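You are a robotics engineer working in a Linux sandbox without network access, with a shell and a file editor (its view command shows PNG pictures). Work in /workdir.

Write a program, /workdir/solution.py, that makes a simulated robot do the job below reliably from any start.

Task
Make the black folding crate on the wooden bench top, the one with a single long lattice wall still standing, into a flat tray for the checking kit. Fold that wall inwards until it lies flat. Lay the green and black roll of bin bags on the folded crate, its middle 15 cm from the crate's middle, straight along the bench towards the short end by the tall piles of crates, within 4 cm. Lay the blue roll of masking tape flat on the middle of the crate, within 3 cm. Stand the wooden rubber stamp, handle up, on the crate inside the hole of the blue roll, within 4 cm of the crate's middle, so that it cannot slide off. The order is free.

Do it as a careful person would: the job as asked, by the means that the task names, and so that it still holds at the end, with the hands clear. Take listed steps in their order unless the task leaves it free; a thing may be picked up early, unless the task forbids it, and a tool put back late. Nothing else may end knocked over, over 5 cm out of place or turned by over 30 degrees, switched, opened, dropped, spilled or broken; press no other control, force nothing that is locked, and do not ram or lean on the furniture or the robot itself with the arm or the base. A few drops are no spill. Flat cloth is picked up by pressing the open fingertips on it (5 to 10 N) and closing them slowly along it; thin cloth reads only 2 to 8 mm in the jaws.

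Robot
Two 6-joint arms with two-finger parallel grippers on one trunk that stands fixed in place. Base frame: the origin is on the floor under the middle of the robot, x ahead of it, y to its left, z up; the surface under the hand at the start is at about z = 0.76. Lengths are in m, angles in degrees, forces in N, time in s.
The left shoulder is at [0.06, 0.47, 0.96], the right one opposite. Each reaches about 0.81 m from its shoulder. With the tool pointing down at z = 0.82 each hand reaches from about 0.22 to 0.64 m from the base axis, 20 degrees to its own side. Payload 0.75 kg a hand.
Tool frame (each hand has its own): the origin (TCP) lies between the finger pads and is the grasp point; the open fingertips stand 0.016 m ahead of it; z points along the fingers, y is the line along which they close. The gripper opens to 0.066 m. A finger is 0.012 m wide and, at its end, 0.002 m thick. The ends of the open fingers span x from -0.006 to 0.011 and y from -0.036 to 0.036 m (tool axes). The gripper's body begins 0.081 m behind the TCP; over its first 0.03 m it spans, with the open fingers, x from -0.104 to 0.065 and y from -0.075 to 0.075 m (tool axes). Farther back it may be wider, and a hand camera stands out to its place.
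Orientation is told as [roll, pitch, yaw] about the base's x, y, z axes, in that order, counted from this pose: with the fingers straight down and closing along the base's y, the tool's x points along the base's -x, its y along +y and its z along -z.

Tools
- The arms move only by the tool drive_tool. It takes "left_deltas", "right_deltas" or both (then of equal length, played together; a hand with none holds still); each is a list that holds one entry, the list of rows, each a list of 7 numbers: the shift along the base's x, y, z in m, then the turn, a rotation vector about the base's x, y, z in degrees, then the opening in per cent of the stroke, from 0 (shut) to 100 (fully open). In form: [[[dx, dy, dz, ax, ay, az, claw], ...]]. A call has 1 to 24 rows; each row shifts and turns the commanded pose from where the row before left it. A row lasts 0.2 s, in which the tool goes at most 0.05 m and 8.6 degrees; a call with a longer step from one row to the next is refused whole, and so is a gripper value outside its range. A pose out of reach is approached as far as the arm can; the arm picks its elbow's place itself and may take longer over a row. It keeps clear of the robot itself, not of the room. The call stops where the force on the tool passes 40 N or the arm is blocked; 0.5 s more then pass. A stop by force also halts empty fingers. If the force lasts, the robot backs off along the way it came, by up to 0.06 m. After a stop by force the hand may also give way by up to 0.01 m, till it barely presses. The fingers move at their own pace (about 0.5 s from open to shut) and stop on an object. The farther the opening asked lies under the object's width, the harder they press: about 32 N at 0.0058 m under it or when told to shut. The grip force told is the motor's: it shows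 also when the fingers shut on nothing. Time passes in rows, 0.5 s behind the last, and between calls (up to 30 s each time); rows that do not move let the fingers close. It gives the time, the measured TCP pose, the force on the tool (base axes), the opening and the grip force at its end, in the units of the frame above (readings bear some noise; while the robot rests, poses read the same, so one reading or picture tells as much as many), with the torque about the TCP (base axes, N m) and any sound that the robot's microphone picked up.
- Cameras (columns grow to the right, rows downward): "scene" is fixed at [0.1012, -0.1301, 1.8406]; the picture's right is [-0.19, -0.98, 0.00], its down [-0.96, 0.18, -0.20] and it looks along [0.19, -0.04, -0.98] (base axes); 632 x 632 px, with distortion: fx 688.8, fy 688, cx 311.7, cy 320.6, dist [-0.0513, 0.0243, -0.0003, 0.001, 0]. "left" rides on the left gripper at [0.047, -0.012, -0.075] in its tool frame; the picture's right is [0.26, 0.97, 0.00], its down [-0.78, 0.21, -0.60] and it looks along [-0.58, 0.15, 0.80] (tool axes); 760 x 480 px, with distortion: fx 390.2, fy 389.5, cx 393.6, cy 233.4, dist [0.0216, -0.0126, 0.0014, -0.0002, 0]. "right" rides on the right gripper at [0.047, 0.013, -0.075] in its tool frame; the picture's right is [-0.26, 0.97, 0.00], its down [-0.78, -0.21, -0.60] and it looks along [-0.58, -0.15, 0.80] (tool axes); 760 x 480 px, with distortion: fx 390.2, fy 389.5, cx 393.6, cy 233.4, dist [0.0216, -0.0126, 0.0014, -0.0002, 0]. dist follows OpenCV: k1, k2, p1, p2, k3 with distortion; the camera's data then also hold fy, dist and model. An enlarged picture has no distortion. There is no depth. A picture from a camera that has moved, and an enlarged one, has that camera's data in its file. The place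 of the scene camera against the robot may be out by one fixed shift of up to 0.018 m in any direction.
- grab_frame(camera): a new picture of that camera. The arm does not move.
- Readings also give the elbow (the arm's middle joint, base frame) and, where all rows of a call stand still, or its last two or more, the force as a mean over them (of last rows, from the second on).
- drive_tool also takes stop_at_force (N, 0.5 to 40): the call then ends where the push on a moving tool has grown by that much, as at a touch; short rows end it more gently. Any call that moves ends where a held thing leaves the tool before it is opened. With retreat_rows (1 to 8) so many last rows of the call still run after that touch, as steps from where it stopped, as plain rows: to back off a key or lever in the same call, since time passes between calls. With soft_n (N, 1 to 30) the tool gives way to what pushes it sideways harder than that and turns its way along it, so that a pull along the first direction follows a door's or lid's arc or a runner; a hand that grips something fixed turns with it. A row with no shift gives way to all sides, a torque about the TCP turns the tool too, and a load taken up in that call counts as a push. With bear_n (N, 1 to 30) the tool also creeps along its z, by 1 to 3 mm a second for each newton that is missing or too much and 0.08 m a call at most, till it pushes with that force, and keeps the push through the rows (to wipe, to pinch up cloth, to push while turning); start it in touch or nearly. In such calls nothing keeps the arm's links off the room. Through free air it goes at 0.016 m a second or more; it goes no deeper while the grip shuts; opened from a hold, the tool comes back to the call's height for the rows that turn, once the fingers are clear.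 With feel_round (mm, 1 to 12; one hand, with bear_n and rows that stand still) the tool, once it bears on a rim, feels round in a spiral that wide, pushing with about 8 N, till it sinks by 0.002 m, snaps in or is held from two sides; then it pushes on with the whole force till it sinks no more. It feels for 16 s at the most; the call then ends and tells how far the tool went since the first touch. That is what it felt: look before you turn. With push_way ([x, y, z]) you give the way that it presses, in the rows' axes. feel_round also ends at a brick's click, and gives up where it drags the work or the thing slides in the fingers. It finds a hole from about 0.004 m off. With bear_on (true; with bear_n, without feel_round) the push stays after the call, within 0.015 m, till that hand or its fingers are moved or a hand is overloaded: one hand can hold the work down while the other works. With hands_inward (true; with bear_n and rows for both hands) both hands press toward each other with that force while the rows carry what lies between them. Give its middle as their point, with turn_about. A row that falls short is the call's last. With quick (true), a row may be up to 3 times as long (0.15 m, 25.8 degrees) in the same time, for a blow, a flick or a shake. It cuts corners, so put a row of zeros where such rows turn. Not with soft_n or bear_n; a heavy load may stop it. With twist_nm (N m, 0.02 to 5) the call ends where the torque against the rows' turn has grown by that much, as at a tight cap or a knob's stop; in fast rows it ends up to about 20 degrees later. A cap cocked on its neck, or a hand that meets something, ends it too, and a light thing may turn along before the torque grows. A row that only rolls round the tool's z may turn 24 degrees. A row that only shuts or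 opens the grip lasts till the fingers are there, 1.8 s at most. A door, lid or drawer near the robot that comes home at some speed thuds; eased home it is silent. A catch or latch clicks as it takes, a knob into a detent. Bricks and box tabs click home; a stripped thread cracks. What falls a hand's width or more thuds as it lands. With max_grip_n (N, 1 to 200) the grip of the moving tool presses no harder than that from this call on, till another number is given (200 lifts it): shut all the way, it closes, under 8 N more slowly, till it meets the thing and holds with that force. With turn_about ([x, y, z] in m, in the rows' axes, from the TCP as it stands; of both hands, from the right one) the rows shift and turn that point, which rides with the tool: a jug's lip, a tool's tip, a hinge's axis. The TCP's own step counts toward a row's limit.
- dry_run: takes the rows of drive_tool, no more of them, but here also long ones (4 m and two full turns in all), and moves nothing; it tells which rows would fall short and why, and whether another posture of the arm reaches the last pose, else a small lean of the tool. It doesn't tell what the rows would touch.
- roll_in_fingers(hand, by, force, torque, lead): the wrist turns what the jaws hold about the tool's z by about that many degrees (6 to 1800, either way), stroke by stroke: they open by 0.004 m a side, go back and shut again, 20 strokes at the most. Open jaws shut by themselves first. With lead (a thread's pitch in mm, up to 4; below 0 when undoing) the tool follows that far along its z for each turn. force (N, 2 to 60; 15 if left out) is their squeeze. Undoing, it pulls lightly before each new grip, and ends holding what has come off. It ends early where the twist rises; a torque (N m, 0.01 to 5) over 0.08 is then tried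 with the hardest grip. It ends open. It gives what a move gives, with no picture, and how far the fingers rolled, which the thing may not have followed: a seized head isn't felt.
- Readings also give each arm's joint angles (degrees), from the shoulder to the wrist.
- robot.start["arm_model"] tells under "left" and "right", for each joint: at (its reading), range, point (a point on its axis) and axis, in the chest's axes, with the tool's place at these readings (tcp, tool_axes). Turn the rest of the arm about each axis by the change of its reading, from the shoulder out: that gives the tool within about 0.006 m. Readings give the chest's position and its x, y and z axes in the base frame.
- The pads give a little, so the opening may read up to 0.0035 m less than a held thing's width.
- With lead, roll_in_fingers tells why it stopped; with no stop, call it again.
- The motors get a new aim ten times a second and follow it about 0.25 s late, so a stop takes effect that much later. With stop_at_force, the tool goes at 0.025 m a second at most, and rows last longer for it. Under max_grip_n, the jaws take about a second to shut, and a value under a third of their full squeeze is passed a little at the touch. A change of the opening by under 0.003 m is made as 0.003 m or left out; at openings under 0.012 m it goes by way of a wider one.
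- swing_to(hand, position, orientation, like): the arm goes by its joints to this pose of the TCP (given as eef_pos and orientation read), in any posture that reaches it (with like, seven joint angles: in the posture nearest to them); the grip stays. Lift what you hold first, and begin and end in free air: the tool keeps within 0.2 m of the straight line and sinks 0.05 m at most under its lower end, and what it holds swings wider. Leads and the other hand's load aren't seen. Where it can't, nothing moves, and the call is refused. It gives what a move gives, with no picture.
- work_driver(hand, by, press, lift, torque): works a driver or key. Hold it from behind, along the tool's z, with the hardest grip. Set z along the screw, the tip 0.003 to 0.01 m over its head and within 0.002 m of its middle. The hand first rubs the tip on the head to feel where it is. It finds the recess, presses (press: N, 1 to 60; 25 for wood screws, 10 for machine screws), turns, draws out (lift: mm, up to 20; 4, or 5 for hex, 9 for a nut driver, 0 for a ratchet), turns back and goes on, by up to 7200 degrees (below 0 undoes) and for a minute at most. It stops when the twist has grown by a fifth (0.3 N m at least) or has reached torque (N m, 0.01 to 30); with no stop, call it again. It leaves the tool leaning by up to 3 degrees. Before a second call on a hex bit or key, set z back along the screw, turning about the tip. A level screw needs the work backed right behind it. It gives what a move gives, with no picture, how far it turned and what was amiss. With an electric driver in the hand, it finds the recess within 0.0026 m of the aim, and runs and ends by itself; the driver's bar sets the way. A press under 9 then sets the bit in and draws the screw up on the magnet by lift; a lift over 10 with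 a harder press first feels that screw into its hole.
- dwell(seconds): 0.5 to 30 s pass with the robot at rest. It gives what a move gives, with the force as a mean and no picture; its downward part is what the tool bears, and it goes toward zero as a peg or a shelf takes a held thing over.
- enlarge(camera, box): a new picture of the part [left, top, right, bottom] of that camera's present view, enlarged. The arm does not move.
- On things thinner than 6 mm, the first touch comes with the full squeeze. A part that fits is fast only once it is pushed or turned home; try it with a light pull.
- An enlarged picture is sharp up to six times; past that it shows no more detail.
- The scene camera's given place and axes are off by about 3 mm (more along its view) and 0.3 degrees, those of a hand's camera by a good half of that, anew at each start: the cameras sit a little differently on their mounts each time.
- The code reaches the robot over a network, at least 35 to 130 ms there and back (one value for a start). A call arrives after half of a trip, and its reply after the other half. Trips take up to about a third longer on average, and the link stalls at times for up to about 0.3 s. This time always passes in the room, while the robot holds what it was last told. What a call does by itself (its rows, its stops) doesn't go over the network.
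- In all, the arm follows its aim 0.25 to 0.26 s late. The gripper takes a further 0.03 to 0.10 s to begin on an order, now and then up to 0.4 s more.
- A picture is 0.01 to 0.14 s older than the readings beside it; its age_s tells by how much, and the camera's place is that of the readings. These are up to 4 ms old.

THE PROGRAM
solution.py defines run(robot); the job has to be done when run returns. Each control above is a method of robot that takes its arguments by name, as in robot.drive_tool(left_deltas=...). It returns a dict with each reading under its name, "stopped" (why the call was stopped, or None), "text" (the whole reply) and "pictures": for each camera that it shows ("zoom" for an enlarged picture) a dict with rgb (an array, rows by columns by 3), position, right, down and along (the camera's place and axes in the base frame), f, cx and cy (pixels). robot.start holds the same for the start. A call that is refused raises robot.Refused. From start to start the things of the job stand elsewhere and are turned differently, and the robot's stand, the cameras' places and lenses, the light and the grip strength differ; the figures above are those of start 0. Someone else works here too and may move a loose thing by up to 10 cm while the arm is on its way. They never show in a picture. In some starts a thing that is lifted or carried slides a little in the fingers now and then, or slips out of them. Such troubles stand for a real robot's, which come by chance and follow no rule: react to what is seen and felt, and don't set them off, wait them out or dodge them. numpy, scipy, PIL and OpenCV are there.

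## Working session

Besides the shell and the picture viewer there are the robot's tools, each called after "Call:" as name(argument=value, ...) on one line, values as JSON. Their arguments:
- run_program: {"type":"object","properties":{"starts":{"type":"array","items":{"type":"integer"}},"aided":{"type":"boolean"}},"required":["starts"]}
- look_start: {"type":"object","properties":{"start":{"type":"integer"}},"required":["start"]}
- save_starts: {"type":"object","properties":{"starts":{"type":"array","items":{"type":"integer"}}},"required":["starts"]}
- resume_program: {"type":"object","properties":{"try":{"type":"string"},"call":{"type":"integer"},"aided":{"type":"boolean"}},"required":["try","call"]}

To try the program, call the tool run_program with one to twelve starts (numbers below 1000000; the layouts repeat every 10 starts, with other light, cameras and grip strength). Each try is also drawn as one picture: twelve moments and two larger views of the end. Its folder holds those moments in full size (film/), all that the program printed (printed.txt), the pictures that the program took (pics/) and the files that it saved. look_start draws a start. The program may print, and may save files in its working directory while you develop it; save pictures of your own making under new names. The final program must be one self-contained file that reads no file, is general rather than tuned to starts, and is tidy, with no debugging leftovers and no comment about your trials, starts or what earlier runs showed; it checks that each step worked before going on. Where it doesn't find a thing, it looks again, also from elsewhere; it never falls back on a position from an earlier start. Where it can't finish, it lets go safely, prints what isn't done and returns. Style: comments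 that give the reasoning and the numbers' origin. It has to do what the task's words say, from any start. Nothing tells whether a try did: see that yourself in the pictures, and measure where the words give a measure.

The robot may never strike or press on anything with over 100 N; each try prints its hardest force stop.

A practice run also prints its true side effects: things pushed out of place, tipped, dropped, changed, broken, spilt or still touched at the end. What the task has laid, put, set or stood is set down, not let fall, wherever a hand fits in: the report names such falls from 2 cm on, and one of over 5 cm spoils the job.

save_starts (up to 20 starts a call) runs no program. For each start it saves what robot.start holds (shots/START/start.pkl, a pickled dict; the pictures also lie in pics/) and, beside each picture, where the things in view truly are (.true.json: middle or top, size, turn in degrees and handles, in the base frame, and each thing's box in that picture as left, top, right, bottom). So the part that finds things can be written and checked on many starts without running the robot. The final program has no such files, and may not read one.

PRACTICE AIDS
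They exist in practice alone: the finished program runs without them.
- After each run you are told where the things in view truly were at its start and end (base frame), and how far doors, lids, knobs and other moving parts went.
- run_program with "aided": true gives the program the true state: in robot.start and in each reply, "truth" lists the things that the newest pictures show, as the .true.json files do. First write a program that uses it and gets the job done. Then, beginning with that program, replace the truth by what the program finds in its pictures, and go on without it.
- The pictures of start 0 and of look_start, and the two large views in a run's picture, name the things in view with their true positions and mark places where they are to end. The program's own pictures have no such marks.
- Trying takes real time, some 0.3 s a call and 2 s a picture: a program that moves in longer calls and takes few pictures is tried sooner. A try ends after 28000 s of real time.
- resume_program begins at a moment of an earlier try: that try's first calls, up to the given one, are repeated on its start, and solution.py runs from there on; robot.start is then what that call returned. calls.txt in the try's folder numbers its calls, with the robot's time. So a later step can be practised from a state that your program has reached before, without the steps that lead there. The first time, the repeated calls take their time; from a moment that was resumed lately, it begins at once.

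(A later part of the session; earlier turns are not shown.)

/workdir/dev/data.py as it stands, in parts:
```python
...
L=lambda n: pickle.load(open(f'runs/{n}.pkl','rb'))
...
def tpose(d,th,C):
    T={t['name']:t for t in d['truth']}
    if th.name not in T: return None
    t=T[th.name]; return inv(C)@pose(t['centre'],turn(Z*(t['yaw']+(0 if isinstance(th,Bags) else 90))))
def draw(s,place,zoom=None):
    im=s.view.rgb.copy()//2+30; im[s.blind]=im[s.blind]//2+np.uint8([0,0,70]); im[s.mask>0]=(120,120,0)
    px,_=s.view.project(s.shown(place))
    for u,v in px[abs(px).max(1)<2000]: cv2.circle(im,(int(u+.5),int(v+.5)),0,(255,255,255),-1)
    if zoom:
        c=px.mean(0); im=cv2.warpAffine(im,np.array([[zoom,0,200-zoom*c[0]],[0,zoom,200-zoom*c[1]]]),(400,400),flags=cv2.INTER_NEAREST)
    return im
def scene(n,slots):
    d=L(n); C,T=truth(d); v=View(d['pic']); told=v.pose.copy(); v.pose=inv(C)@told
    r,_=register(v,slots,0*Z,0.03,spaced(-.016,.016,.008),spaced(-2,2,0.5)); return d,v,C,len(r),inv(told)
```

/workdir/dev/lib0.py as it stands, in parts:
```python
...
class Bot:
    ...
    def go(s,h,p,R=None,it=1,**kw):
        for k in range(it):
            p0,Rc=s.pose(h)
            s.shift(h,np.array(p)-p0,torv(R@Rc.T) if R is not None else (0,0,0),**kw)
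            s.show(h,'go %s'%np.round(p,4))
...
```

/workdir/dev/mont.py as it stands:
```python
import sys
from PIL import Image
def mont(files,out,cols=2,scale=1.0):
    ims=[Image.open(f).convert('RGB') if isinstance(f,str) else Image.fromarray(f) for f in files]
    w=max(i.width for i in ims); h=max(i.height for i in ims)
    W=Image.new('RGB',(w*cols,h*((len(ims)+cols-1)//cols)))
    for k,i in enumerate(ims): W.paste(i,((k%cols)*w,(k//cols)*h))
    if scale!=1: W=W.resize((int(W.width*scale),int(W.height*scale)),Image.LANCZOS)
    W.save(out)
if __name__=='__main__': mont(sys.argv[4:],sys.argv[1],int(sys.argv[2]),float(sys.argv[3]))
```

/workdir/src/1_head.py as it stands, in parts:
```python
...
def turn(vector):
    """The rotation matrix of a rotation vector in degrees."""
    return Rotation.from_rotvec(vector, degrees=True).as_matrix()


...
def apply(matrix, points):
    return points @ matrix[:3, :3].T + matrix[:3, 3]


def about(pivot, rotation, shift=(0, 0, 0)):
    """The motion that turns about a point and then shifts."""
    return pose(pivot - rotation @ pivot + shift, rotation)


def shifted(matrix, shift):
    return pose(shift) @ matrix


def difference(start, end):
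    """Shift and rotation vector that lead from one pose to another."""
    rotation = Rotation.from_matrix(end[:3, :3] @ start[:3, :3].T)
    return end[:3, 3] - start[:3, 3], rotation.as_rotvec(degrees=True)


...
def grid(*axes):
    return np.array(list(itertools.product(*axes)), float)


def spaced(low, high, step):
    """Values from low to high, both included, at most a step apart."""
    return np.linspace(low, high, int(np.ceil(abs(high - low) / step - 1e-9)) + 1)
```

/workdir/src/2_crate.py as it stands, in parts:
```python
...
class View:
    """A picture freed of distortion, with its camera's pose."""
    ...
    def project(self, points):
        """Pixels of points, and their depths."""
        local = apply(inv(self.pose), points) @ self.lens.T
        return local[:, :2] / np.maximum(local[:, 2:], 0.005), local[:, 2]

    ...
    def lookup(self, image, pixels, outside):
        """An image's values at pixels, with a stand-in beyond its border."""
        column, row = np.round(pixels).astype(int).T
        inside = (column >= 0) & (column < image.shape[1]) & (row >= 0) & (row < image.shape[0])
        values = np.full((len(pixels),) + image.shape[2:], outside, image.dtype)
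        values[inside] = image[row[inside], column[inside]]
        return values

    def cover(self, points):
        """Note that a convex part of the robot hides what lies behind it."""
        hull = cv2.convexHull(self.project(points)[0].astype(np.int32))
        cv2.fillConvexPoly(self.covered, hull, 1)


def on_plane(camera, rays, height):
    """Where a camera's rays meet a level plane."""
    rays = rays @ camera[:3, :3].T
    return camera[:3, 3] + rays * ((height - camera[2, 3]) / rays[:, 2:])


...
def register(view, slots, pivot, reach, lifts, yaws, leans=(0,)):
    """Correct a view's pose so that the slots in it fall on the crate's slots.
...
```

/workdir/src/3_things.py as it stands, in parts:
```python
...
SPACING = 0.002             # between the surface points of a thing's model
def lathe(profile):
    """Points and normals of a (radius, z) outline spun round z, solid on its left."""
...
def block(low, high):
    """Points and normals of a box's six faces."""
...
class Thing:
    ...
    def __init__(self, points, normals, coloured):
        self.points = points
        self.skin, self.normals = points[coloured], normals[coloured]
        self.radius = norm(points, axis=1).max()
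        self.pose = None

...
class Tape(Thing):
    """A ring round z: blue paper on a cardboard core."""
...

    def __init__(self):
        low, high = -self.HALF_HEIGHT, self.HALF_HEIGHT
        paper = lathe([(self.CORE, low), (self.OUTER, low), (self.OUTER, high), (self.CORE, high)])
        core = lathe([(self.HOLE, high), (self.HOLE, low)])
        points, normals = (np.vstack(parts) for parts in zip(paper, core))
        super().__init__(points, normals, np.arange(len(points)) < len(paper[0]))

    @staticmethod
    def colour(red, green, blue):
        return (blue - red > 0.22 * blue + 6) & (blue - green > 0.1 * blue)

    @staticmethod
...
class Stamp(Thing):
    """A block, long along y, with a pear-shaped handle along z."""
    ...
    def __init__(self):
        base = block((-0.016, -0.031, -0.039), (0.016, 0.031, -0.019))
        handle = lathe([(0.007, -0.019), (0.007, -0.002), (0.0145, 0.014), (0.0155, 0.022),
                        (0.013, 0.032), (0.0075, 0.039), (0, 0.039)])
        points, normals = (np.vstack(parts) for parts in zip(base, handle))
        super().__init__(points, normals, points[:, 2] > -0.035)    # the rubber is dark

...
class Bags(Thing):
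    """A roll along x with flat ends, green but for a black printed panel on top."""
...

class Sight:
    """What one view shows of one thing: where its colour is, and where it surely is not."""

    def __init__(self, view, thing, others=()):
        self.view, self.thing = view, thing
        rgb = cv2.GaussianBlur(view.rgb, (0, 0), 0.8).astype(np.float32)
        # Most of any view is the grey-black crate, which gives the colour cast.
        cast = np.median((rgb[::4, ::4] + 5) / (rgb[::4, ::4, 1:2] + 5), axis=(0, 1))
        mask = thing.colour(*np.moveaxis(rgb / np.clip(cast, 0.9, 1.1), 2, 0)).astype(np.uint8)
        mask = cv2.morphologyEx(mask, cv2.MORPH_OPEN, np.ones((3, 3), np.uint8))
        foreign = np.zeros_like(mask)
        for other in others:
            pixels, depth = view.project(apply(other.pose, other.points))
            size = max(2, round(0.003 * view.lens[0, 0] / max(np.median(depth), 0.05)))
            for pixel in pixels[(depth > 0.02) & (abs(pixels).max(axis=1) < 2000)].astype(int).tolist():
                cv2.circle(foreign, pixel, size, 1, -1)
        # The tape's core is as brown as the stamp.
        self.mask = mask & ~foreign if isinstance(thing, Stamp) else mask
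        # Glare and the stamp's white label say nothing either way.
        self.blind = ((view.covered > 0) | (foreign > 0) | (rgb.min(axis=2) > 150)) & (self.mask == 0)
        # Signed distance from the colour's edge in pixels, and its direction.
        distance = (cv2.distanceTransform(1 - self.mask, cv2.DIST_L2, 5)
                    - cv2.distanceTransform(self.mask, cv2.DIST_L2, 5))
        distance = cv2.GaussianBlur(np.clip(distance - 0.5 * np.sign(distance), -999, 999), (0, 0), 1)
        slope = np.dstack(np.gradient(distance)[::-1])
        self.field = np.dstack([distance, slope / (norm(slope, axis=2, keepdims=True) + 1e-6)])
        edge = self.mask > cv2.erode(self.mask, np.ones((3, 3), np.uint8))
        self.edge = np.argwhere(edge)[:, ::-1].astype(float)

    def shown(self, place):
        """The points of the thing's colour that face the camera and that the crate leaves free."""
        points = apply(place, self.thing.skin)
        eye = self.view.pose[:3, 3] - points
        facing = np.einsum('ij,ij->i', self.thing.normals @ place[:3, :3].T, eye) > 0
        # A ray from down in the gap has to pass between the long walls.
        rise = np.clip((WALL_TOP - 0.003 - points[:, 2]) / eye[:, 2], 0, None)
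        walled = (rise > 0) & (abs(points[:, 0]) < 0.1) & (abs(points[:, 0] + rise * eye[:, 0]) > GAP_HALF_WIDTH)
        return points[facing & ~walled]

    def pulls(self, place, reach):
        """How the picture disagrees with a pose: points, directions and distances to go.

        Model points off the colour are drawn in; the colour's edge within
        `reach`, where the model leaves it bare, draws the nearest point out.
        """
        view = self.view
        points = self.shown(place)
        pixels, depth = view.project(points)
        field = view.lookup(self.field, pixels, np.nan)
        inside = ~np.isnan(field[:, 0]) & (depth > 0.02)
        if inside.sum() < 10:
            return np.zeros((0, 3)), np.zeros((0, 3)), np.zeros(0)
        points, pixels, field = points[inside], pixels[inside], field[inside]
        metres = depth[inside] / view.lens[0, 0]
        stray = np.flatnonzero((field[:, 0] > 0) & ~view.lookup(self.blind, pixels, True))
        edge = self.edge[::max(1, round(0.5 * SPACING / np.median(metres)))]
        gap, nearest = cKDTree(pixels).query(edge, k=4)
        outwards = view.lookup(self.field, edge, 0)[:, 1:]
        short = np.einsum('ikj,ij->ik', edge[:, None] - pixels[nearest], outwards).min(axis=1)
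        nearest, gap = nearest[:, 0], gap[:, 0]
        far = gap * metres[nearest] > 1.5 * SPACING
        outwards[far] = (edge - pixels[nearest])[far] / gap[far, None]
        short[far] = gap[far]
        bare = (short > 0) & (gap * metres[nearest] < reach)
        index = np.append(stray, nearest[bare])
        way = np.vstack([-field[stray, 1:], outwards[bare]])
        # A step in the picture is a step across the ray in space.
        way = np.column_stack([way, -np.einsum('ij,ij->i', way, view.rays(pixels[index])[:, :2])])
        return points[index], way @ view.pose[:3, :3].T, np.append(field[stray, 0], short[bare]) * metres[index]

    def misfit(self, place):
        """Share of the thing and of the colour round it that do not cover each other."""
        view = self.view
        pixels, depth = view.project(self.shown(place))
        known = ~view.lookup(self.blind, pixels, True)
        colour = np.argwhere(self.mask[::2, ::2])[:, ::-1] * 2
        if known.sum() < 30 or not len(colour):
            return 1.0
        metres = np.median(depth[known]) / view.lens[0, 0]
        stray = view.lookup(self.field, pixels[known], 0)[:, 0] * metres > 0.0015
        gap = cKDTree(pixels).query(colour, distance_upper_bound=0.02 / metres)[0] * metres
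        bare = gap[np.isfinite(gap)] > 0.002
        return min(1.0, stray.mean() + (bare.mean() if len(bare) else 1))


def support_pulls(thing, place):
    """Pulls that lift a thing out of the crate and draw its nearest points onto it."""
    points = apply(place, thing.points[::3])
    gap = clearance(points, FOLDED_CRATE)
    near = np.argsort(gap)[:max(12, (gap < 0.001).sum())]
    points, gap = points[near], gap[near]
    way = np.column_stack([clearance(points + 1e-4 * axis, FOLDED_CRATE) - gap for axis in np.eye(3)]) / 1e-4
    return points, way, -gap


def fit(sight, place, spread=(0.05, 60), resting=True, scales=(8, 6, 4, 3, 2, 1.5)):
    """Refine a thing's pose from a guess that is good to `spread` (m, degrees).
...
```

View /workdir/pics/a.png

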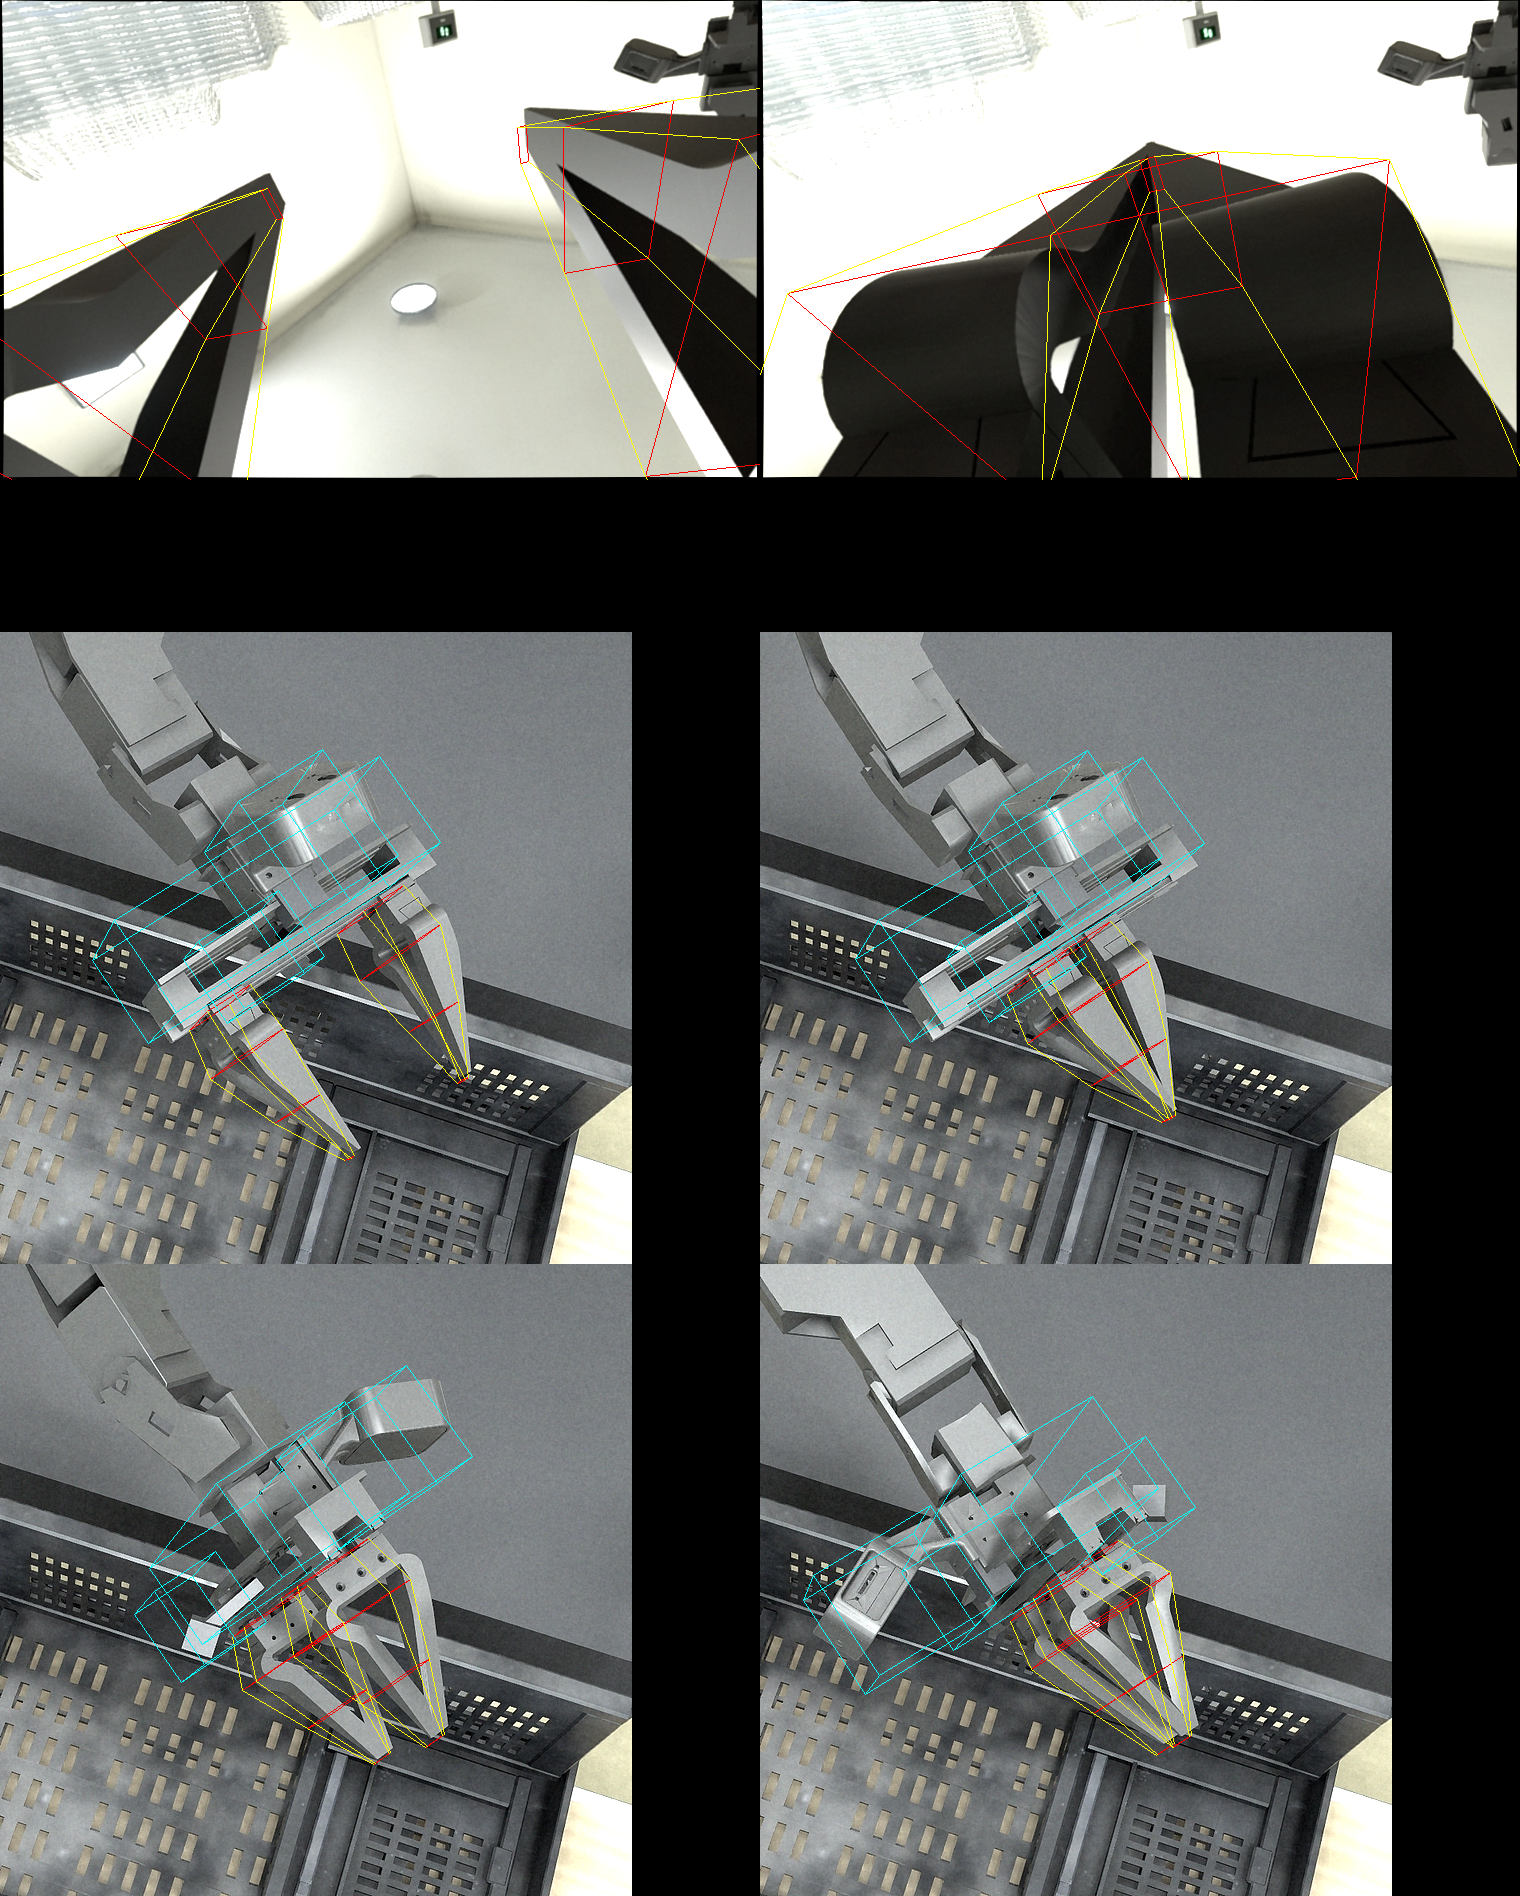

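```bash
cd /workdir; cat > src/4_arm.py <<'E'
# ---------------------------------------------------------------- the arms

DOWN = np.diag([-1.0, 1.0, -1.0])       # tool axes with the fingers straight down
STROKE = 0.066
# A finger is a wedge. Cross-sections: z, from x, to x, thickness.
FINGER = np.array([(0.016, -0.004, 0.009, 0.002), (-0.05, -0.026, 0.031, 0.024),
                   (-0.081, -0.02, 0.02, 0.024)])
# The fingers' rail, the two camera brackets and the wrist, in tool axes.
HAND_BODY = np.vstack([grid(*(spaced(*span, 0.02) for span in box)) for box in (
    ((-0.04, 0.03), (-0.075, 0.075), (-0.11, -0.081)),
    ((-0.104, -0.04), (-0.025, 0.025), (-0.14, -0.081)),
    ((0.03, 0.065), (-0.025, 0.025), (-0.11, -0.066)),
    ((-0.04, 0.04), (-0.04, 0.04), (-0.23, -0.11)))])
UPPER_ARM, FOREARM, WRIST_TO_TOOL = 0.306, 0.3, 0.2
# Nearer to full stretch (0.606) joint friction alone reads over 30 N.
WRIST_REACH = 0.57


def hand_axes(heading, lean=0):
    """Fingers down, closing across `heading`, their tips leaning towards it."""
    return turn(heading * Z) @ turn(-lean * Y) @ DOWN


def backed(tool, distance):
    """A tool pose drawn back along the fingers."""
    return tool @ pose(-distance * Z)


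def finger_points(width, side, pad=0.0):
    """Points on one finger's edges and faces, in tool axes."""
    z = spaced(-0.081, 0.016, 0.006)
    low, high, thickness = (np.interp(z, FINGER[::-1, 0], FINGER[::-1, k]) for k in (1, 2, 3))
    return np.vstack([np.column_stack([x, side * (width / 2 + y), z + pad])
                      for x in (low - pad, (low + high) / 2, high + pad)
                      for y in (0 * z - pad, thickness + pad)])


def hand_points(width):
    return np.vstack([finger_points(width, -1), finger_points(width, 1), HAND_BODY])


class Rig:
    """The robot, its latest readings, and the crate's pose as the scene camera has it."""

    def __init__(self, robot):
        self.robot, self.readings, self.crate = robot, robot.start, NOMINAL_CRATE


class Arm:
    """One arm, driven in the crate's frame."""

    def __init__(self, rig, side):
        self.rig, self.side = rig, side
        self.model = rig.robot.start['arm_model'][side]
        self.chest = np.array(rig.robot.start['chest position'])
        self.shoulder = self.chest + self.model['point'][1]
        self.mount = inv(self.read_pose()) @ View(rig.robot.start['pictures'][side]).pose
        self.opening = STROKE
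        # Six joint offsets (degrees), then the scene camera's shift (m).
        self.errors = np.zeros(9)
        self.sightings = []
        # Parked beside its shoulder, the arm hides nothing from the scene camera.
        outwards = np.sign(self.shoulder[1])
        self.parking = pose(self.shoulder + (0.2, 0.1 * outwards, 0.12), DOWN)

    def read(self, name):
        return self.rig.readings[f'{self.side}_{name}']

    def read_pose(self):
        rotation = Rotation.from_euler('xyz', self.read('orientation'), degrees=True)
        return pose(self.read('eef_pos'), rotation.as_matrix() @ DOWN)

    def correction(self, joints, errors):
        """The motion from a pose as read to the true one, at these joint angles."""
        def chain(angles):
            motion = np.eye(4)
            for point, axis, angle in zip(self.model['point'], self.model['axis'], angles - self.model['at']):
                motion = motion @ about(self.chest + point, turn(angle * np.array(axis)))
            return motion
        # The readings list a seventh joint, the third, which these arms lack.
        joints = np.array(joints)
        return shifted(chain(joints + np.insert(errors[:6], 2, 0)) @ inv(chain(joints)), errors[6:])

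    def frame(self):
        """From the base frame as read to the crate's frame, in the present posture."""
        return inv(self.rig.crate) @ self.correction(self.read('joint angles'), self.errors)

    @property
    def pose(self):
        return self.frame() @ self.read_pose()

    @property
    def width(self):
        return self.read('gripper_width')

    def view(self):
        """A picture of the hand's camera, with the fingers marked in it."""
        view = View(self.rig.robot.grab_frame(camera=self.side)['pictures'][self.side])
        view.pose = self.frame() @ view.pose
        for side in (-1, 1):
            view.cover(apply(self.pose, finger_points(self.width, side, pad=0.003)))
        return view

    def solve_errors(self):
        """Fit the errors to all sightings of slots; gives each sighting's misfit (m)."""
        def misses(errors):
            return [on_plane(inv(crate) @ self.correction(joints, errors) @ camera, rays, SLOT_HEIGHT) - slots
                    for crate, joints, camera, rays, slots in self.sightings]

        # The joints are out by some 2 degrees, the scene camera by up to 18 mm.
        # A sighting's slots err together, so it counts as six of 1 mm.
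        spread = np.array([2.0] * 6 + [0.012] * 3)
        self.errors = least_squares(lambda errors: np.concatenate(
            [miss.ravel() * np.sqrt(6 / len(miss)) / 0.001 for miss in misses(errors)] + [errors / spread]),
            np.zeros(9), x_scale=spread).x
        return np.array([norm(miss, axis=1).mean() for miss in misses(self.errors)])

    def sight_slots(self, slots):
        """Learn from the slots in the hand's camera where the hand truly is."""
        view = self.view()
        camera = inv(self.frame()) @ view.pose
        turns = spaced(-6, 6, 2)
        rays, slots = register(view, slots, self.pose[:3, 3], 0.035, spaced(-0.018, 0.018, 0.009), turns, turns)
        if len(rays) < 25:
            return
        self.sightings.append((self.rig.crate, self.read('joint angles'), camera, rays, slots))
        return self.solve_errors()
E
cat > dev/fake.py <<'E'
class Fake:
    def __init__(s,start): s.start=start
    def grab_frame(s,camera): return {'pictures':{camera:s.d['pic']}}
def setup(s):
    st=pickle.load(open(f'shots/{s}/start.pkl','rb')); f=Fake(st); rig=Rig(f); arm=Arm(rig,'right')
    def at(n,run=f'006_start{s}'):
        f.d=L(f'{run}/{n}'); rig.readings=f.d['st']; return f.d
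    return rig,arm,at
E
cat > dev/t3.py <<'E'
exec(open('dev/data.py').read()); exec(open('dev/fake.py').read())
print([k for k in pickle.load(open('shots/2/start.pkl','rb')).keys()])
for s in range(2,10):
    rig,arm,at=setup(s)
    d,v,C,k,ti=scene(f'006_start{s}/up0',FAR_SLOTS); rig.crate=inv(v.pose@ti); t0=time.time()
    for run,n in [(f'006_start{s}',n) for n in ('cal0','cal1')]+([('007_start4','cal%d'%i) for i in range(4)] if s==4 else []):
        at(n,run); r=arm.sight_slots(FAR_SLOTS); print(s,n,len(arm.sightings[-1][3]) if r is not None else None,None if r is None else r*1000,arm.errors[:6],arm.errors[6:]*1000,difference(C,rig.crate)[0]*1000,'%.1f'%(time.time()-t0))
E
N=4 python3 dev/t3.py
```

```text
['stopped', 'text', 'time_s', 'left_eef_pos', 'left_orientation', 'left_wrist_force', 'left_ft_torque', 'left_gripper_width', 'left_gripper_force', 'left_joint angles', 'left_elbow', 'right_eef_pos', 'right_orientation', 'right_wrist_force', 'right_ft_torque', 'right_gripper_width', 'right_gripper_force', 'right_joint angles', 'right_elbow', 'chest position', 'chest axes', 'pictures', 'arm_model']
2 cal0 28 [0.8] [-1.2 -0.2 -0.5  3.2 -1.   1.1] [ 1.6  0.4 -3.7] [13.7 -0.4  3.5] 0.5
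2 cal1 None None [-1.2 -0.2 -0.5  3.2 -1.   1.1] [ 1.6  0.4 -3.7] [13.7 -0.4  3.5] 0.8
3 cal0 28 [0.7] [ 0.1 -0.6  0.1 -0.8 -0.3  1.1] [-8.6  0.8 -2. ] [-9.6  8.5  1.1] 0.4
3 cal1 None None [ 0.1 -0.6  0.1 -0.8 -0.3  1.1] [-8.6  0.8 -2. ] [-9.6  8.5  1.1] 0.9
4 cal0 28 [0.6] [-0.1 -0.1 -0.3 -1.  -0.5 -0.9] [ 3.9 -3.1 -1.3] [10.7 -3.9  3.4] 0.4
4 cal1 None None [-0.1 -0.1 -0.3 -1.  -0.5 -0.9] [ 3.9 -3.1 -1.3] [10.7 -3.9  3.4] 0.8
4 cal0 34 [0.8 0.8] [-0.2 -0.3  0.1 -0.3 -0.7 -0.7] [ 8.4 -2.7  0.7] [10.7 -3.9  3.4] 1.2
4 cal1 45 [0.7 0.8 0.8] [-0.2 -0.7  0.4 -0.3 -0.6 -0.9] [10.1 -2.2 -0.6] [10.7 -3.9  3.4] 1.6
4 cal2 46 [0.7 0.9 0.7 0.9] [-0.2 -0.6  1.3 -0.3 -1.6 -1.1] [ 9.8 -3.1  5.1] [10.7 -3.9  3.4] 2.1
4 cal3 None None [-0.2 -0.6  1.3 -0.3 -1.6 -1.1] [ 9.8 -3.1  5.1] [10.7 -3.9  3.4] 2.4
5 cal0 28 [0.6] [-0.2 -0.  -0.7 -2.1 -0.7 -0.3] [ 5.2  1.8 -0.7] [11.1  3.9  3.6] 0.4
5 cal1 None None [-0.2 -0.  -0.7 -2.1 -0.7 -0.3] [ 5.2  1.8 -0.7] [11.1  3.9  3.6] 0.7
6 cal0 28 [0.5] [-0.  -1.  -0.4 -0.2 -0.2  0.6] [-4.9 -0.4  1.8] [-1.9  0.9  8.8] 0.4
6 cal1 None None [-0.  -1.  -0.4 -0.2 -0.2  0.6] [-4.9 -0.4  1.8] [-1.9  0.9  8.8] 0.8
7 cal0 28 [0.6] [-0.3  0.3  0.   0.5  0.   0.5] [ 0.9  2.4 -0.3] [2.7 7.4 1.6] 0.4
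7 cal1 None None [-0.3  0.3  0.   0.5  0.   0.5] [ 0.9  2.4 -0.3] [2.7 7.4 1.6] 0.7
8 cal0 28 [0.5] [ 1.7 -0.4 -0.5 -2.5 -0.3 -2.3] [ 3. -1.  2.] [-2.3  5.2  7.3] 0.4
8 cal1 None None [ 1.7 -0.4 -0.5 -2.5 -0.3 -2.3] [ 3. -1.  2.] [-2.3  5.2  7.3] 0.7
9 cal0 28 [0.7] [ 0.6  0.1  0.4 -1.4  0.6 -0.6] [-0.8 -0.9  2.1] [-4.4  7.3  1.3] 0.4
9 cal1 None None [ 0.6  0.1  0.4 -1.4  0.6 -0.6] [-0.8 -0.9  2.1] [-4.4  7.3  1.3] 0.7
```

```bash
cd /workdir; python3 - <<'E'
s=open('src/3_things.py').read()
a=s.index('class Sight:'); b=s.index('def support_pulls')
s=s[:a]+'''class Sight:
    """What one view shows of one thing: where its colour surely is, and surely is not."""

    def __init__(self, view, thing, others=()):
        self.view, self.thing = view, thing
        rgb = cv2.GaussianBlur(view.rgb, (0, 0), 0.7).astype(np.float32)
        # Most of any view is the grey-black crate, which gives the colour cast.
        rgb /= np.clip(np.median((rgb[::4, ::4] + 5) / (rgb[::4, ::4, 1:2] + 5), axis=(0, 1)), 0.9, 1.1)
        tint = thing.tint(*np.moveaxis(rgb, 2, 0))
        foreign = np.zeros_like(view.covered)
        for other in others:
            pixels, depth = view.project(apply(other.pose, other.points))
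            size = max(2, round(0.002 * view.lens[0, 0] / max(np.median(depth), 0.05)))
            for pixel in pixels[(depth > 0.02) & (abs(pixels).max(axis=1) < 2000)].astype(int).tolist():
                cv2.circle(foreign, pixel, size, 1, -1)
        # The things' tints are 0.35 to 0.5 and the crate's is under 0.1. What
        # lies between, glare and the stamp's white label say nothing either way.
        colour = (tint > 0.27) & (view.covered == 0)
        self.absent = (tint < 0.14) & (rgb.min(axis=2) < 150) & (view.covered == 0) & (foreign == 0)
        if isinstance(thing, Stamp):
            # The tape's core and the bench round the crate are brown as well.
            crate = np.zeros_like(foreign)
            corners = view.project(grid((-0.2, 0.2), spaced(-0.3, 0.3, 0.02), [WALL_TOP]))[0]
            cv2.fillConvexPoly(crate, cv2.convexHull(corners.astype(np.int32)), 1)
            colour &= (foreign == 0) & ((crate > 0) | (rgb[..., 0] > 130))
        self.colour = cv2.morphologyEx(colour.astype(np.uint8), cv2.MORPH_OPEN, np.ones((3, 3), np.uint8))
        self.way_in = edge_field(~self.absent)
        self.way_out = edge_field(self.colour)
        edge = self.colour > cv2.erode(self.colour, np.ones((3, 3), np.uint8))
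        self.edge = np.argwhere(edge)[:, ::-1].astype(float)

    def shown(self, place):
        """The points of the thing's colour that face the camera and that the crate leaves free."""
        points = apply(place, self.thing.points[self.thing.coloured])
        eye = self.view.pose[:3, 3] - points
        facing = np.einsum('ij,ij->i', self.thing.normals[self.thing.coloured] @ place[:3, :3].T, eye) > 0
        # A ray from down in the gap has to pass between the long walls.
        rise = np.clip((WALL_TOP - 0.003 - points[:, 2]) / eye[:, 2], 0, None)
        walled = (rise > 0) & (abs(points[:, 0]) < 0.1) & (abs(points[:, 0] + rise * eye[:, 0]) > GAP_HALF_WIDTH)
        return points[facing & ~walled]

    def pulls(self, place, reach):
        """How the picture disagrees with a pose: points, directions and distances to go.

        Model points where the colour is absent are drawn in; the colour's edge
        within `reach`, where the model leaves it bare, draws the nearest point out.
        """
        view = self.view
        points = self.shown(place)
        pixels, depth = view.project(points)
        field = view.lookup(self.way_in, pixels, np.nan)
        inside = ~np.isnan(field[:, 0]) & (depth > 0.02)
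        if inside.sum() < 10:
            return np.zeros((0, 3)), np.zeros((0, 3)), np.zeros(0)
        points, pixels, field = points[inside], pixels[inside], field[inside]
        metres = depth[inside] / view.lens[0, 0]
        stray = np.flatnonzero(field[:, 0] > 0)
        edge = self.edge[::max(1, round(0.5 * SPACING / np.median(metres)))]
        gap, nearest = cKDTree(pixels).query(edge, k=4)
        outwards = view.lookup(self.way_out, edge, 0)[:, 1:]
        short = np.einsum('ikj,ij->ik', edge[:, None] - pixels[nearest], outwards).min(axis=1)
        nearest, gap = nearest[:, 0], gap[:, 0]
        far = gap * metres[nearest] > 1.5 * SPACING
        outwards[far] = (edge - pixels[nearest])[far] / gap[far, None]
        short[far] = gap[far]
        bare = (short > 0) & (gap * metres[nearest] < reach)
        index = np.append(stray, nearest[bare])
        way = np.vstack([-field[stray, 1:], outwards[bare]])
        # A step in the picture is a step across the ray in space.
        way = np.column_stack([way, -np.einsum('ij,ij->i', way, view.rays(pixels[index])[:, :2])])
        return points[index], way @ view.pose[:3, :3].T, np.append(field[stray, 0], short[bare]) * metres[index]

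    def misfit(self, place):
        """Share of the model on absent colour plus share of the colour near it left bare."""
        view = self.view
        pixels, depth = view.project(self.shown(place))
        present, absent = (view.lookup(image, pixels, 0) > 0 for image in (self.colour, self.absent))
        if present.sum() < 30:
            return 1.0
        metres = np.median(depth[present]) / view.lens[0, 0]
        stray = view.lookup(self.way_in, pixels[absent], 0)[:, 0] * metres > 0.001
        colour = np.argwhere(self.colour[::2, ::2])[:, ::-1] * 2
        gap = cKDTree(pixels).query(colour, distance_upper_bound=0.02 / metres)[0] * metres
        return min(1.0, stray.sum() / (present | absent).sum() + np.mean(gap[np.isfinite(gap)] > SPACING))


'''+s[b:]
s=s.replace('''class Sight:''','''def edge_field(mask):
    """For each pixel: the distance out of a mask (negative inside) and the way out."""
    mask = mask.astype(np.uint8)
    distance = cv2.distanceTransform(1 - mask, cv2.DIST_L2, 5) - cv2.distanceTransform(mask, cv2.DIST_L2, 5)
    distance = np.clip(distance - 0.5 * np.sign(distance), -999, 999)
    slope = np.dstack(np.gradient(cv2.GaussianBlur(distance, (0, 0), 1))[::-1])
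    return np.dstack([distance, slope / (norm(slope, axis=2, keepdims=True) + 1e-6)])


class Sight:''')
s=s.replace('''        self.points = points
        self.skin, self.normals = points[coloured], normals[coloured]
''','''        self.points, self.normals, self.coloured = points, normals, coloured
''')
s=s.replace('''    def colour(red, green, blue):
        return (blue - red > 0.22 * blue + 6) & (blue - green > 0.1 * blue)''','''    def tint(red, green, blue):
        return np.minimum(blue - red, 2 * (blue - green)) / (blue + 40)''')
s=s.replace('''    def colour(red, green, blue):
        # The bench's wood has the same hue, but is less than half as saturated.
        return (red - blue > 0.27 * red + 6) & (green > 0.55 * red) & (red > green)''','''    def tint(red, green, blue):
        return np.min([red - blue, 3 * (red - green), 3 * (green - blue)], axis=0) / (red + 30)''')
s=s.replace('''    def colour(red, green, blue):
        return green - np.maximum(red, blue) > 0.2 * green + 10''','''    def tint(red, green, blue):
        return (green - np.maximum(red, blue)) / (green + 30)''')
s=s.replace('''    def __init__(self):
        low, high = -self.HALF_HEIGHT, self.HALF_HEIGHT
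        paper = lathe([(self.CORE, low), (self.OUTER, low), (self.OUTER, high), (self.CORE, high)])''','''    def __init__(self,p=(0.0405,0.056,0.0125)):
        self.CORE,self.OUTER,self.HALF_HEIGHT=p
        low, high = -self.HALF_HEIGHT, self.HALF_HEIGHT
        paper = lathe([(self.CORE, low), (self.OUTER, low), (self.OUTER, high), (self.CORE, high)])''')
s=s.replace('''    def __init__(self):
        base = block((-0.016, -0.031, -0.039), (0.016, 0.031, -0.019))
        handle = lathe([(0.007, -0.019), (0.007, -0.002), (0.0145, 0.014), (0.0155, 0.022),
                        (0.013, 0.032), (0.0075, 0.039), (0, 0.039)])''','''    def __init__(self,p=(-0.019,0.007,0.007,0.011,0.0145,0.0155,0.013,0.0075,-0.035,0.016,0.031)):
        base = block((-p[9], -p[10], -0.039), (p[9], p[10], p[0]))
        handle = lathe([(p[1], p[0]), (p[2], -0.004), (p[3],0.006),(p[4], 0.014), (p[5], 0.022),
                        (p[6], 0.032), (p[7], 0.039), (0, 0.039)])''').replace('points[:, 2] > -0.035)','points[:, 2] > p[8])')
open('src/3_things.py','w').write(s)
s=open('dev/data.py').read()
s=s.replace("im[s.blind]=im[s.blind]//2+np.uint8([0,0,70]); im[s.mask>0]","im[~s.absent]=im[~s.absent]//2+np.uint8([0,0,70]); im[s.colour>0]")
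open('dev/data.py','w').write(s)
E
cat > dev/t4.py <<'E'
exec(open('dev/data.py').read()); exec(open('dev/fake.py').read())
things={'tape':Tape(),'tamp':Stamp(),'bags':Bags()}; ims=[]; keep=[]
for s in range(2,10):
    rig,arm,at=setup(s)
    d,v,C,k,ti=scene(f'006_start{s}/up0',FAR_SLOTS); rig.crate=inv(v.pose@ti)
    at('cal0'); arm.sight_slots(FAR_SLOTS)
    d,v,C,k,ti=scene(f'006_start{s}/down0',np.r_[FAR_SLOTS,NEAR_SLOTS]); rig.crate=inv(v.pose@ti)
    for key,th in things.items():
        for n in ('down1','down2'):
            d=L(f'006_start{s}/{n}'); v=View(d['pic']); v.pose=inv(rig.crate)@v.pose; th.pose=tpose(d,th,C)
            if th.pose is not None and abs(v.project(th.pose[None,:3,3])[0]-316).max()<200: keep.append((key,'scene',Sight(v,th),th.pose))
        out=[]
        for n in ('hover','at','grip','lift','over'):
            d=at(key+'_'+n); v=arm.view(); P0=tpose(d,th,C)
            if P0 is None: continue
            si=Sight(v,th); P=fit(si,P0,resting=False,spread=(0.01,10)); a,b=difference(P0,P)
            out.append('%s %s %.2f'%(np.round(a*1000).astype(int),np.round(b).astype(int),si.misfit(P)))
            keep.append((key,n,si,P))
            if s in (4,8) and n in('hover','grip'): ims.append(draw(si,P))
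        print(s,key,' | '.join(out))
pickle.dump(keep,open('/tmp/keep.pkl','wb'))
mont(ims,'pics/a.png',3,0.75)
E
N=4 python3 dev/t4.py
```

```text
2 tape [-3  8 -1] [ 0 -1  1] 0.00 | [-7  5  0] [0 0 2] 0.01 | [-10   2   1] [-2  3  8] 0.00 | [-9  1  0] [-2  2  7] 0.00 | [-11   2   0] [-1  2  7] 0.01
2 tamp [-1  3 -1] [ 0  2 -6] 0.03 | [-3  5 -5] [ 0 -1 -2] 0.03 | [-1  3 -5] [5 0 1] 0.02 | [-1  3 -5] [ 4  0 -2] 0.02 | [ 0  5 -5] [ 5 -1  2] 0.01
2 bags [-2  1 -3] [-1  3  1] 0.00 | [-1  3 -3] [-1  4  1] 0.10 | [-1  1 -3] [0 3 0] 0.18 | [ 0  2 -2] [0 3 0] 0.23 | [1 0 0] [-3  0  0] 0.00
3 tape [  2 -10   7] [ 2 -1 -2] 0.00 | [-5 -3  4] [ 2  8 -3] 0.27 | [6 1 4] [6 0 4] 0.08 | [7 0 2] [4 1 0] 0.04 | [ 5 -9  1] [-1  2 -1] 0.00
3 tamp [ 3 -7  4] [ 1  2 -6] 0.02 | [ 3 -9  4] [ 1  2 -3] 0.06 | [ 6 -8  3] [-1  1 -5] 0.06 | [ 6 -9  1] [ 0 -2 -2] 0.03 | [ 7 -8  1] [-2  4 -3] 0.05
3 bags [ 1 -7  0] [ 2 -1  0] 0.00 | [-3 -9  2] [ 2 -1  0] 0.05 | [-1 -8  2] [ 4 -1  1] 0.08 | [-1 -8  1] [ 5 -1  0] 0.08 | [-1 -7  0] [4 1 2] 0.05
4 tape [-3  1  0] [0 0 0] 0.00 | [-5  0  0] [ 0 -2  2] 0.00 | [-3 -1 -1] [-1 -1  2] 0.00 | [-3  0 -1] [-1  0  2] 0.00 | [-5  0 -1] [ 0 -1  3] 0.00
4 tamp [-2  0  1] [ 1  3 -7] 0.01 | [-1  1 -3] [-1  3 -2] 0.05 | [-1 -1 -2] [2 0 0] 0.02 | [ 0 -1 -2] [ 1 -2 -1] 0.02 | [ 1  1 -2] [ 3 -2  0] 0.04
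4 bags [-1 -1 -2] [0 2 0] 0.00 | [-1  0 -2] [0 2 1] 0.07 | [ 0  0 -2] [0 2 1] 0.15 | [-1  0 -1] [0 1 1] 0.13 | [-2  0 -1] [-1  1  1] 0.11
5 tape [ 5 -9  4] [ 0  0 -3] 0.00 | [ 6 -9  2] [ 1 -2 -2] 0.00 | [4 0 3] [ 4 -2  2] 0.08 | [ 6 -1  2] [ 4 -3  1] 0.04 | [ 5 -3  1] [ 5 -8  0] 0.02
5 tamp [ 3 -9  2] [ 3  1 -7] 0.02 | [ 4 -9  1] [ 1  1 -2] 0.05 | [ 4 -8 -1] [-3 -2 -5] 0.02 | [ 4 -8  0] [-3 -2 -4] 0.02 | [ 1 -5 -1] [-5  1 -3] 0.01
5 bags [-1 -8 -1] [1 0 0] 0.00 | [ -5 -10   0] [ 1 -1  0] 0.07 | [-1 -8 -2] [3 1 1] 0.14 | [ 0 -8 -1] [3 0 2] 0.11 | [-1 -6 -1] [2 1 2] 0.09
6 tape [ 4 -2  5] [ 0 -2 -1] 0.00 | [ 3 -4  6] [ 0 -1  4] 0.00 | [ 4 -2  3] [0 0 3] 0.00 | [ 4 -1  1] [-2  1  4] 0.00 | [ 1 -1  0] [0 0 3] 0.00
6 tamp [ 1 -2  4] [ 1  2 -7] 0.01 | [ 1 -2  3] [0 1 0] 0.04 | [ 3 -2  1] [ 0  1 -2] 0.02 | [ 4 -2  0] [ 0  2 -2] 0.01 | [1 0 0] [0 3 0] 0.01
6 bags [-1 -3 -1] [ 1  1 -1] 0.00 | [-1 -3  0] [ 1  0 -1] 0.05 | [-1 -2  1] [2 0 0] 0.08 | [ 0 -3  1] [ 3 -1  0] 0.08 | [-1 -1  1] [2 0 0] 0.11
7 tape [-2 -4  0] [ 1 -2  0] 0.00 | [-3 -5 -2] [ 1 -2 -4] 0.00 | [-3 -1 -1] [ 0 -2 -1] 0.01 | [-3  1  0] [-2 -1  0] 0.05 | [-3  0  1] [-7 -5 -1] 0.08
7 tamp [ 2 -5 -1] [ 1  0 -4] 0.03 | [-2 -6 -3] [ 1 -1  0] 0.03 | [-2 -4 -3] [-1 -2  1] 0.02 | [-2 -4 -3] [-1 -1  1] 0.01 | [-2 -4 -3] [1 0 1] 0.02
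7 bags [-3 -6 -2] [0 0 1] 0.00 | [-3 -7 -3] [1 1 1] 0.07 | [-2 -4 -2] [5 4 0] 0.22 | [-3 -4 -4] [2 6 4] 0.11 | [-3 -3 -3] [2 7 4] 0.12
8 tape [ 1 -3  0] [0 0 2] 0.00 | [ 1 -4  2] [1 0 3] 0.01 | [ 2 -1  1] [-1 -1  0] 0.00 | [ 2 -1  1] [ 0 -2  1] 0.00 | [ 4 -3  0] [ 1 -3  0] 0.00
8 tamp [2 0 2] [ 1  3 -7] 0.01 | [ 5 -1  1] [ 0  1 -4] 0.04 | [ 4 -2  0] [ 1 -1 -3] 0.02 | [ 4 -3 -1] [ 2 -1 -3] 0.01 | [ 3 -2  0] [-1  0 -5] 0.00
8 bags [0 0 0] [ 1 -1  0] 0.00 | [ 0 -1  2] [ 1  0 -1] 0.08 | [ 0 -1  1] [-2  0 -1] 0.12 | [-1 -1  2] [-3  1  1] 0.12 | [-1 -2  1] [0 1 1] 0.11
9 tape [-2 -4  1] [ 1 -1  0] 0.00 | [-2 -4 -1] [ 2 -2 -1] 0.00 | [-2 -3 -2] [ 1 -2 -2] 0.00 | [-2 -1 -2] [ 2 -2 -1] 0.00 | [ 0 -2 -2] [ 1 -4  0] 0.00
9 tamp [ 1 -4  0] [ 1  2 -4] 0.02 | [-1 -6 -2] [2 0 0] 0.02 | [ 0 -4 -5] [-1  1 -1] 0.01 | [-1 -4 -4] [-1  1 -1] 0.01 | [-1 -4 -5] [-2  2 -1] 0.02
9 bags [-1 -7 -1] [1 1 1] 0.00 | [-4 -8 -3] [1 0 0] 0.06 | [-3 -6 -4] [3 3 2] 0.08 | [-3 -6 -2] [5 4 2] 0.11 | [-2 -6 -1] [5 3 1] 0.12
```

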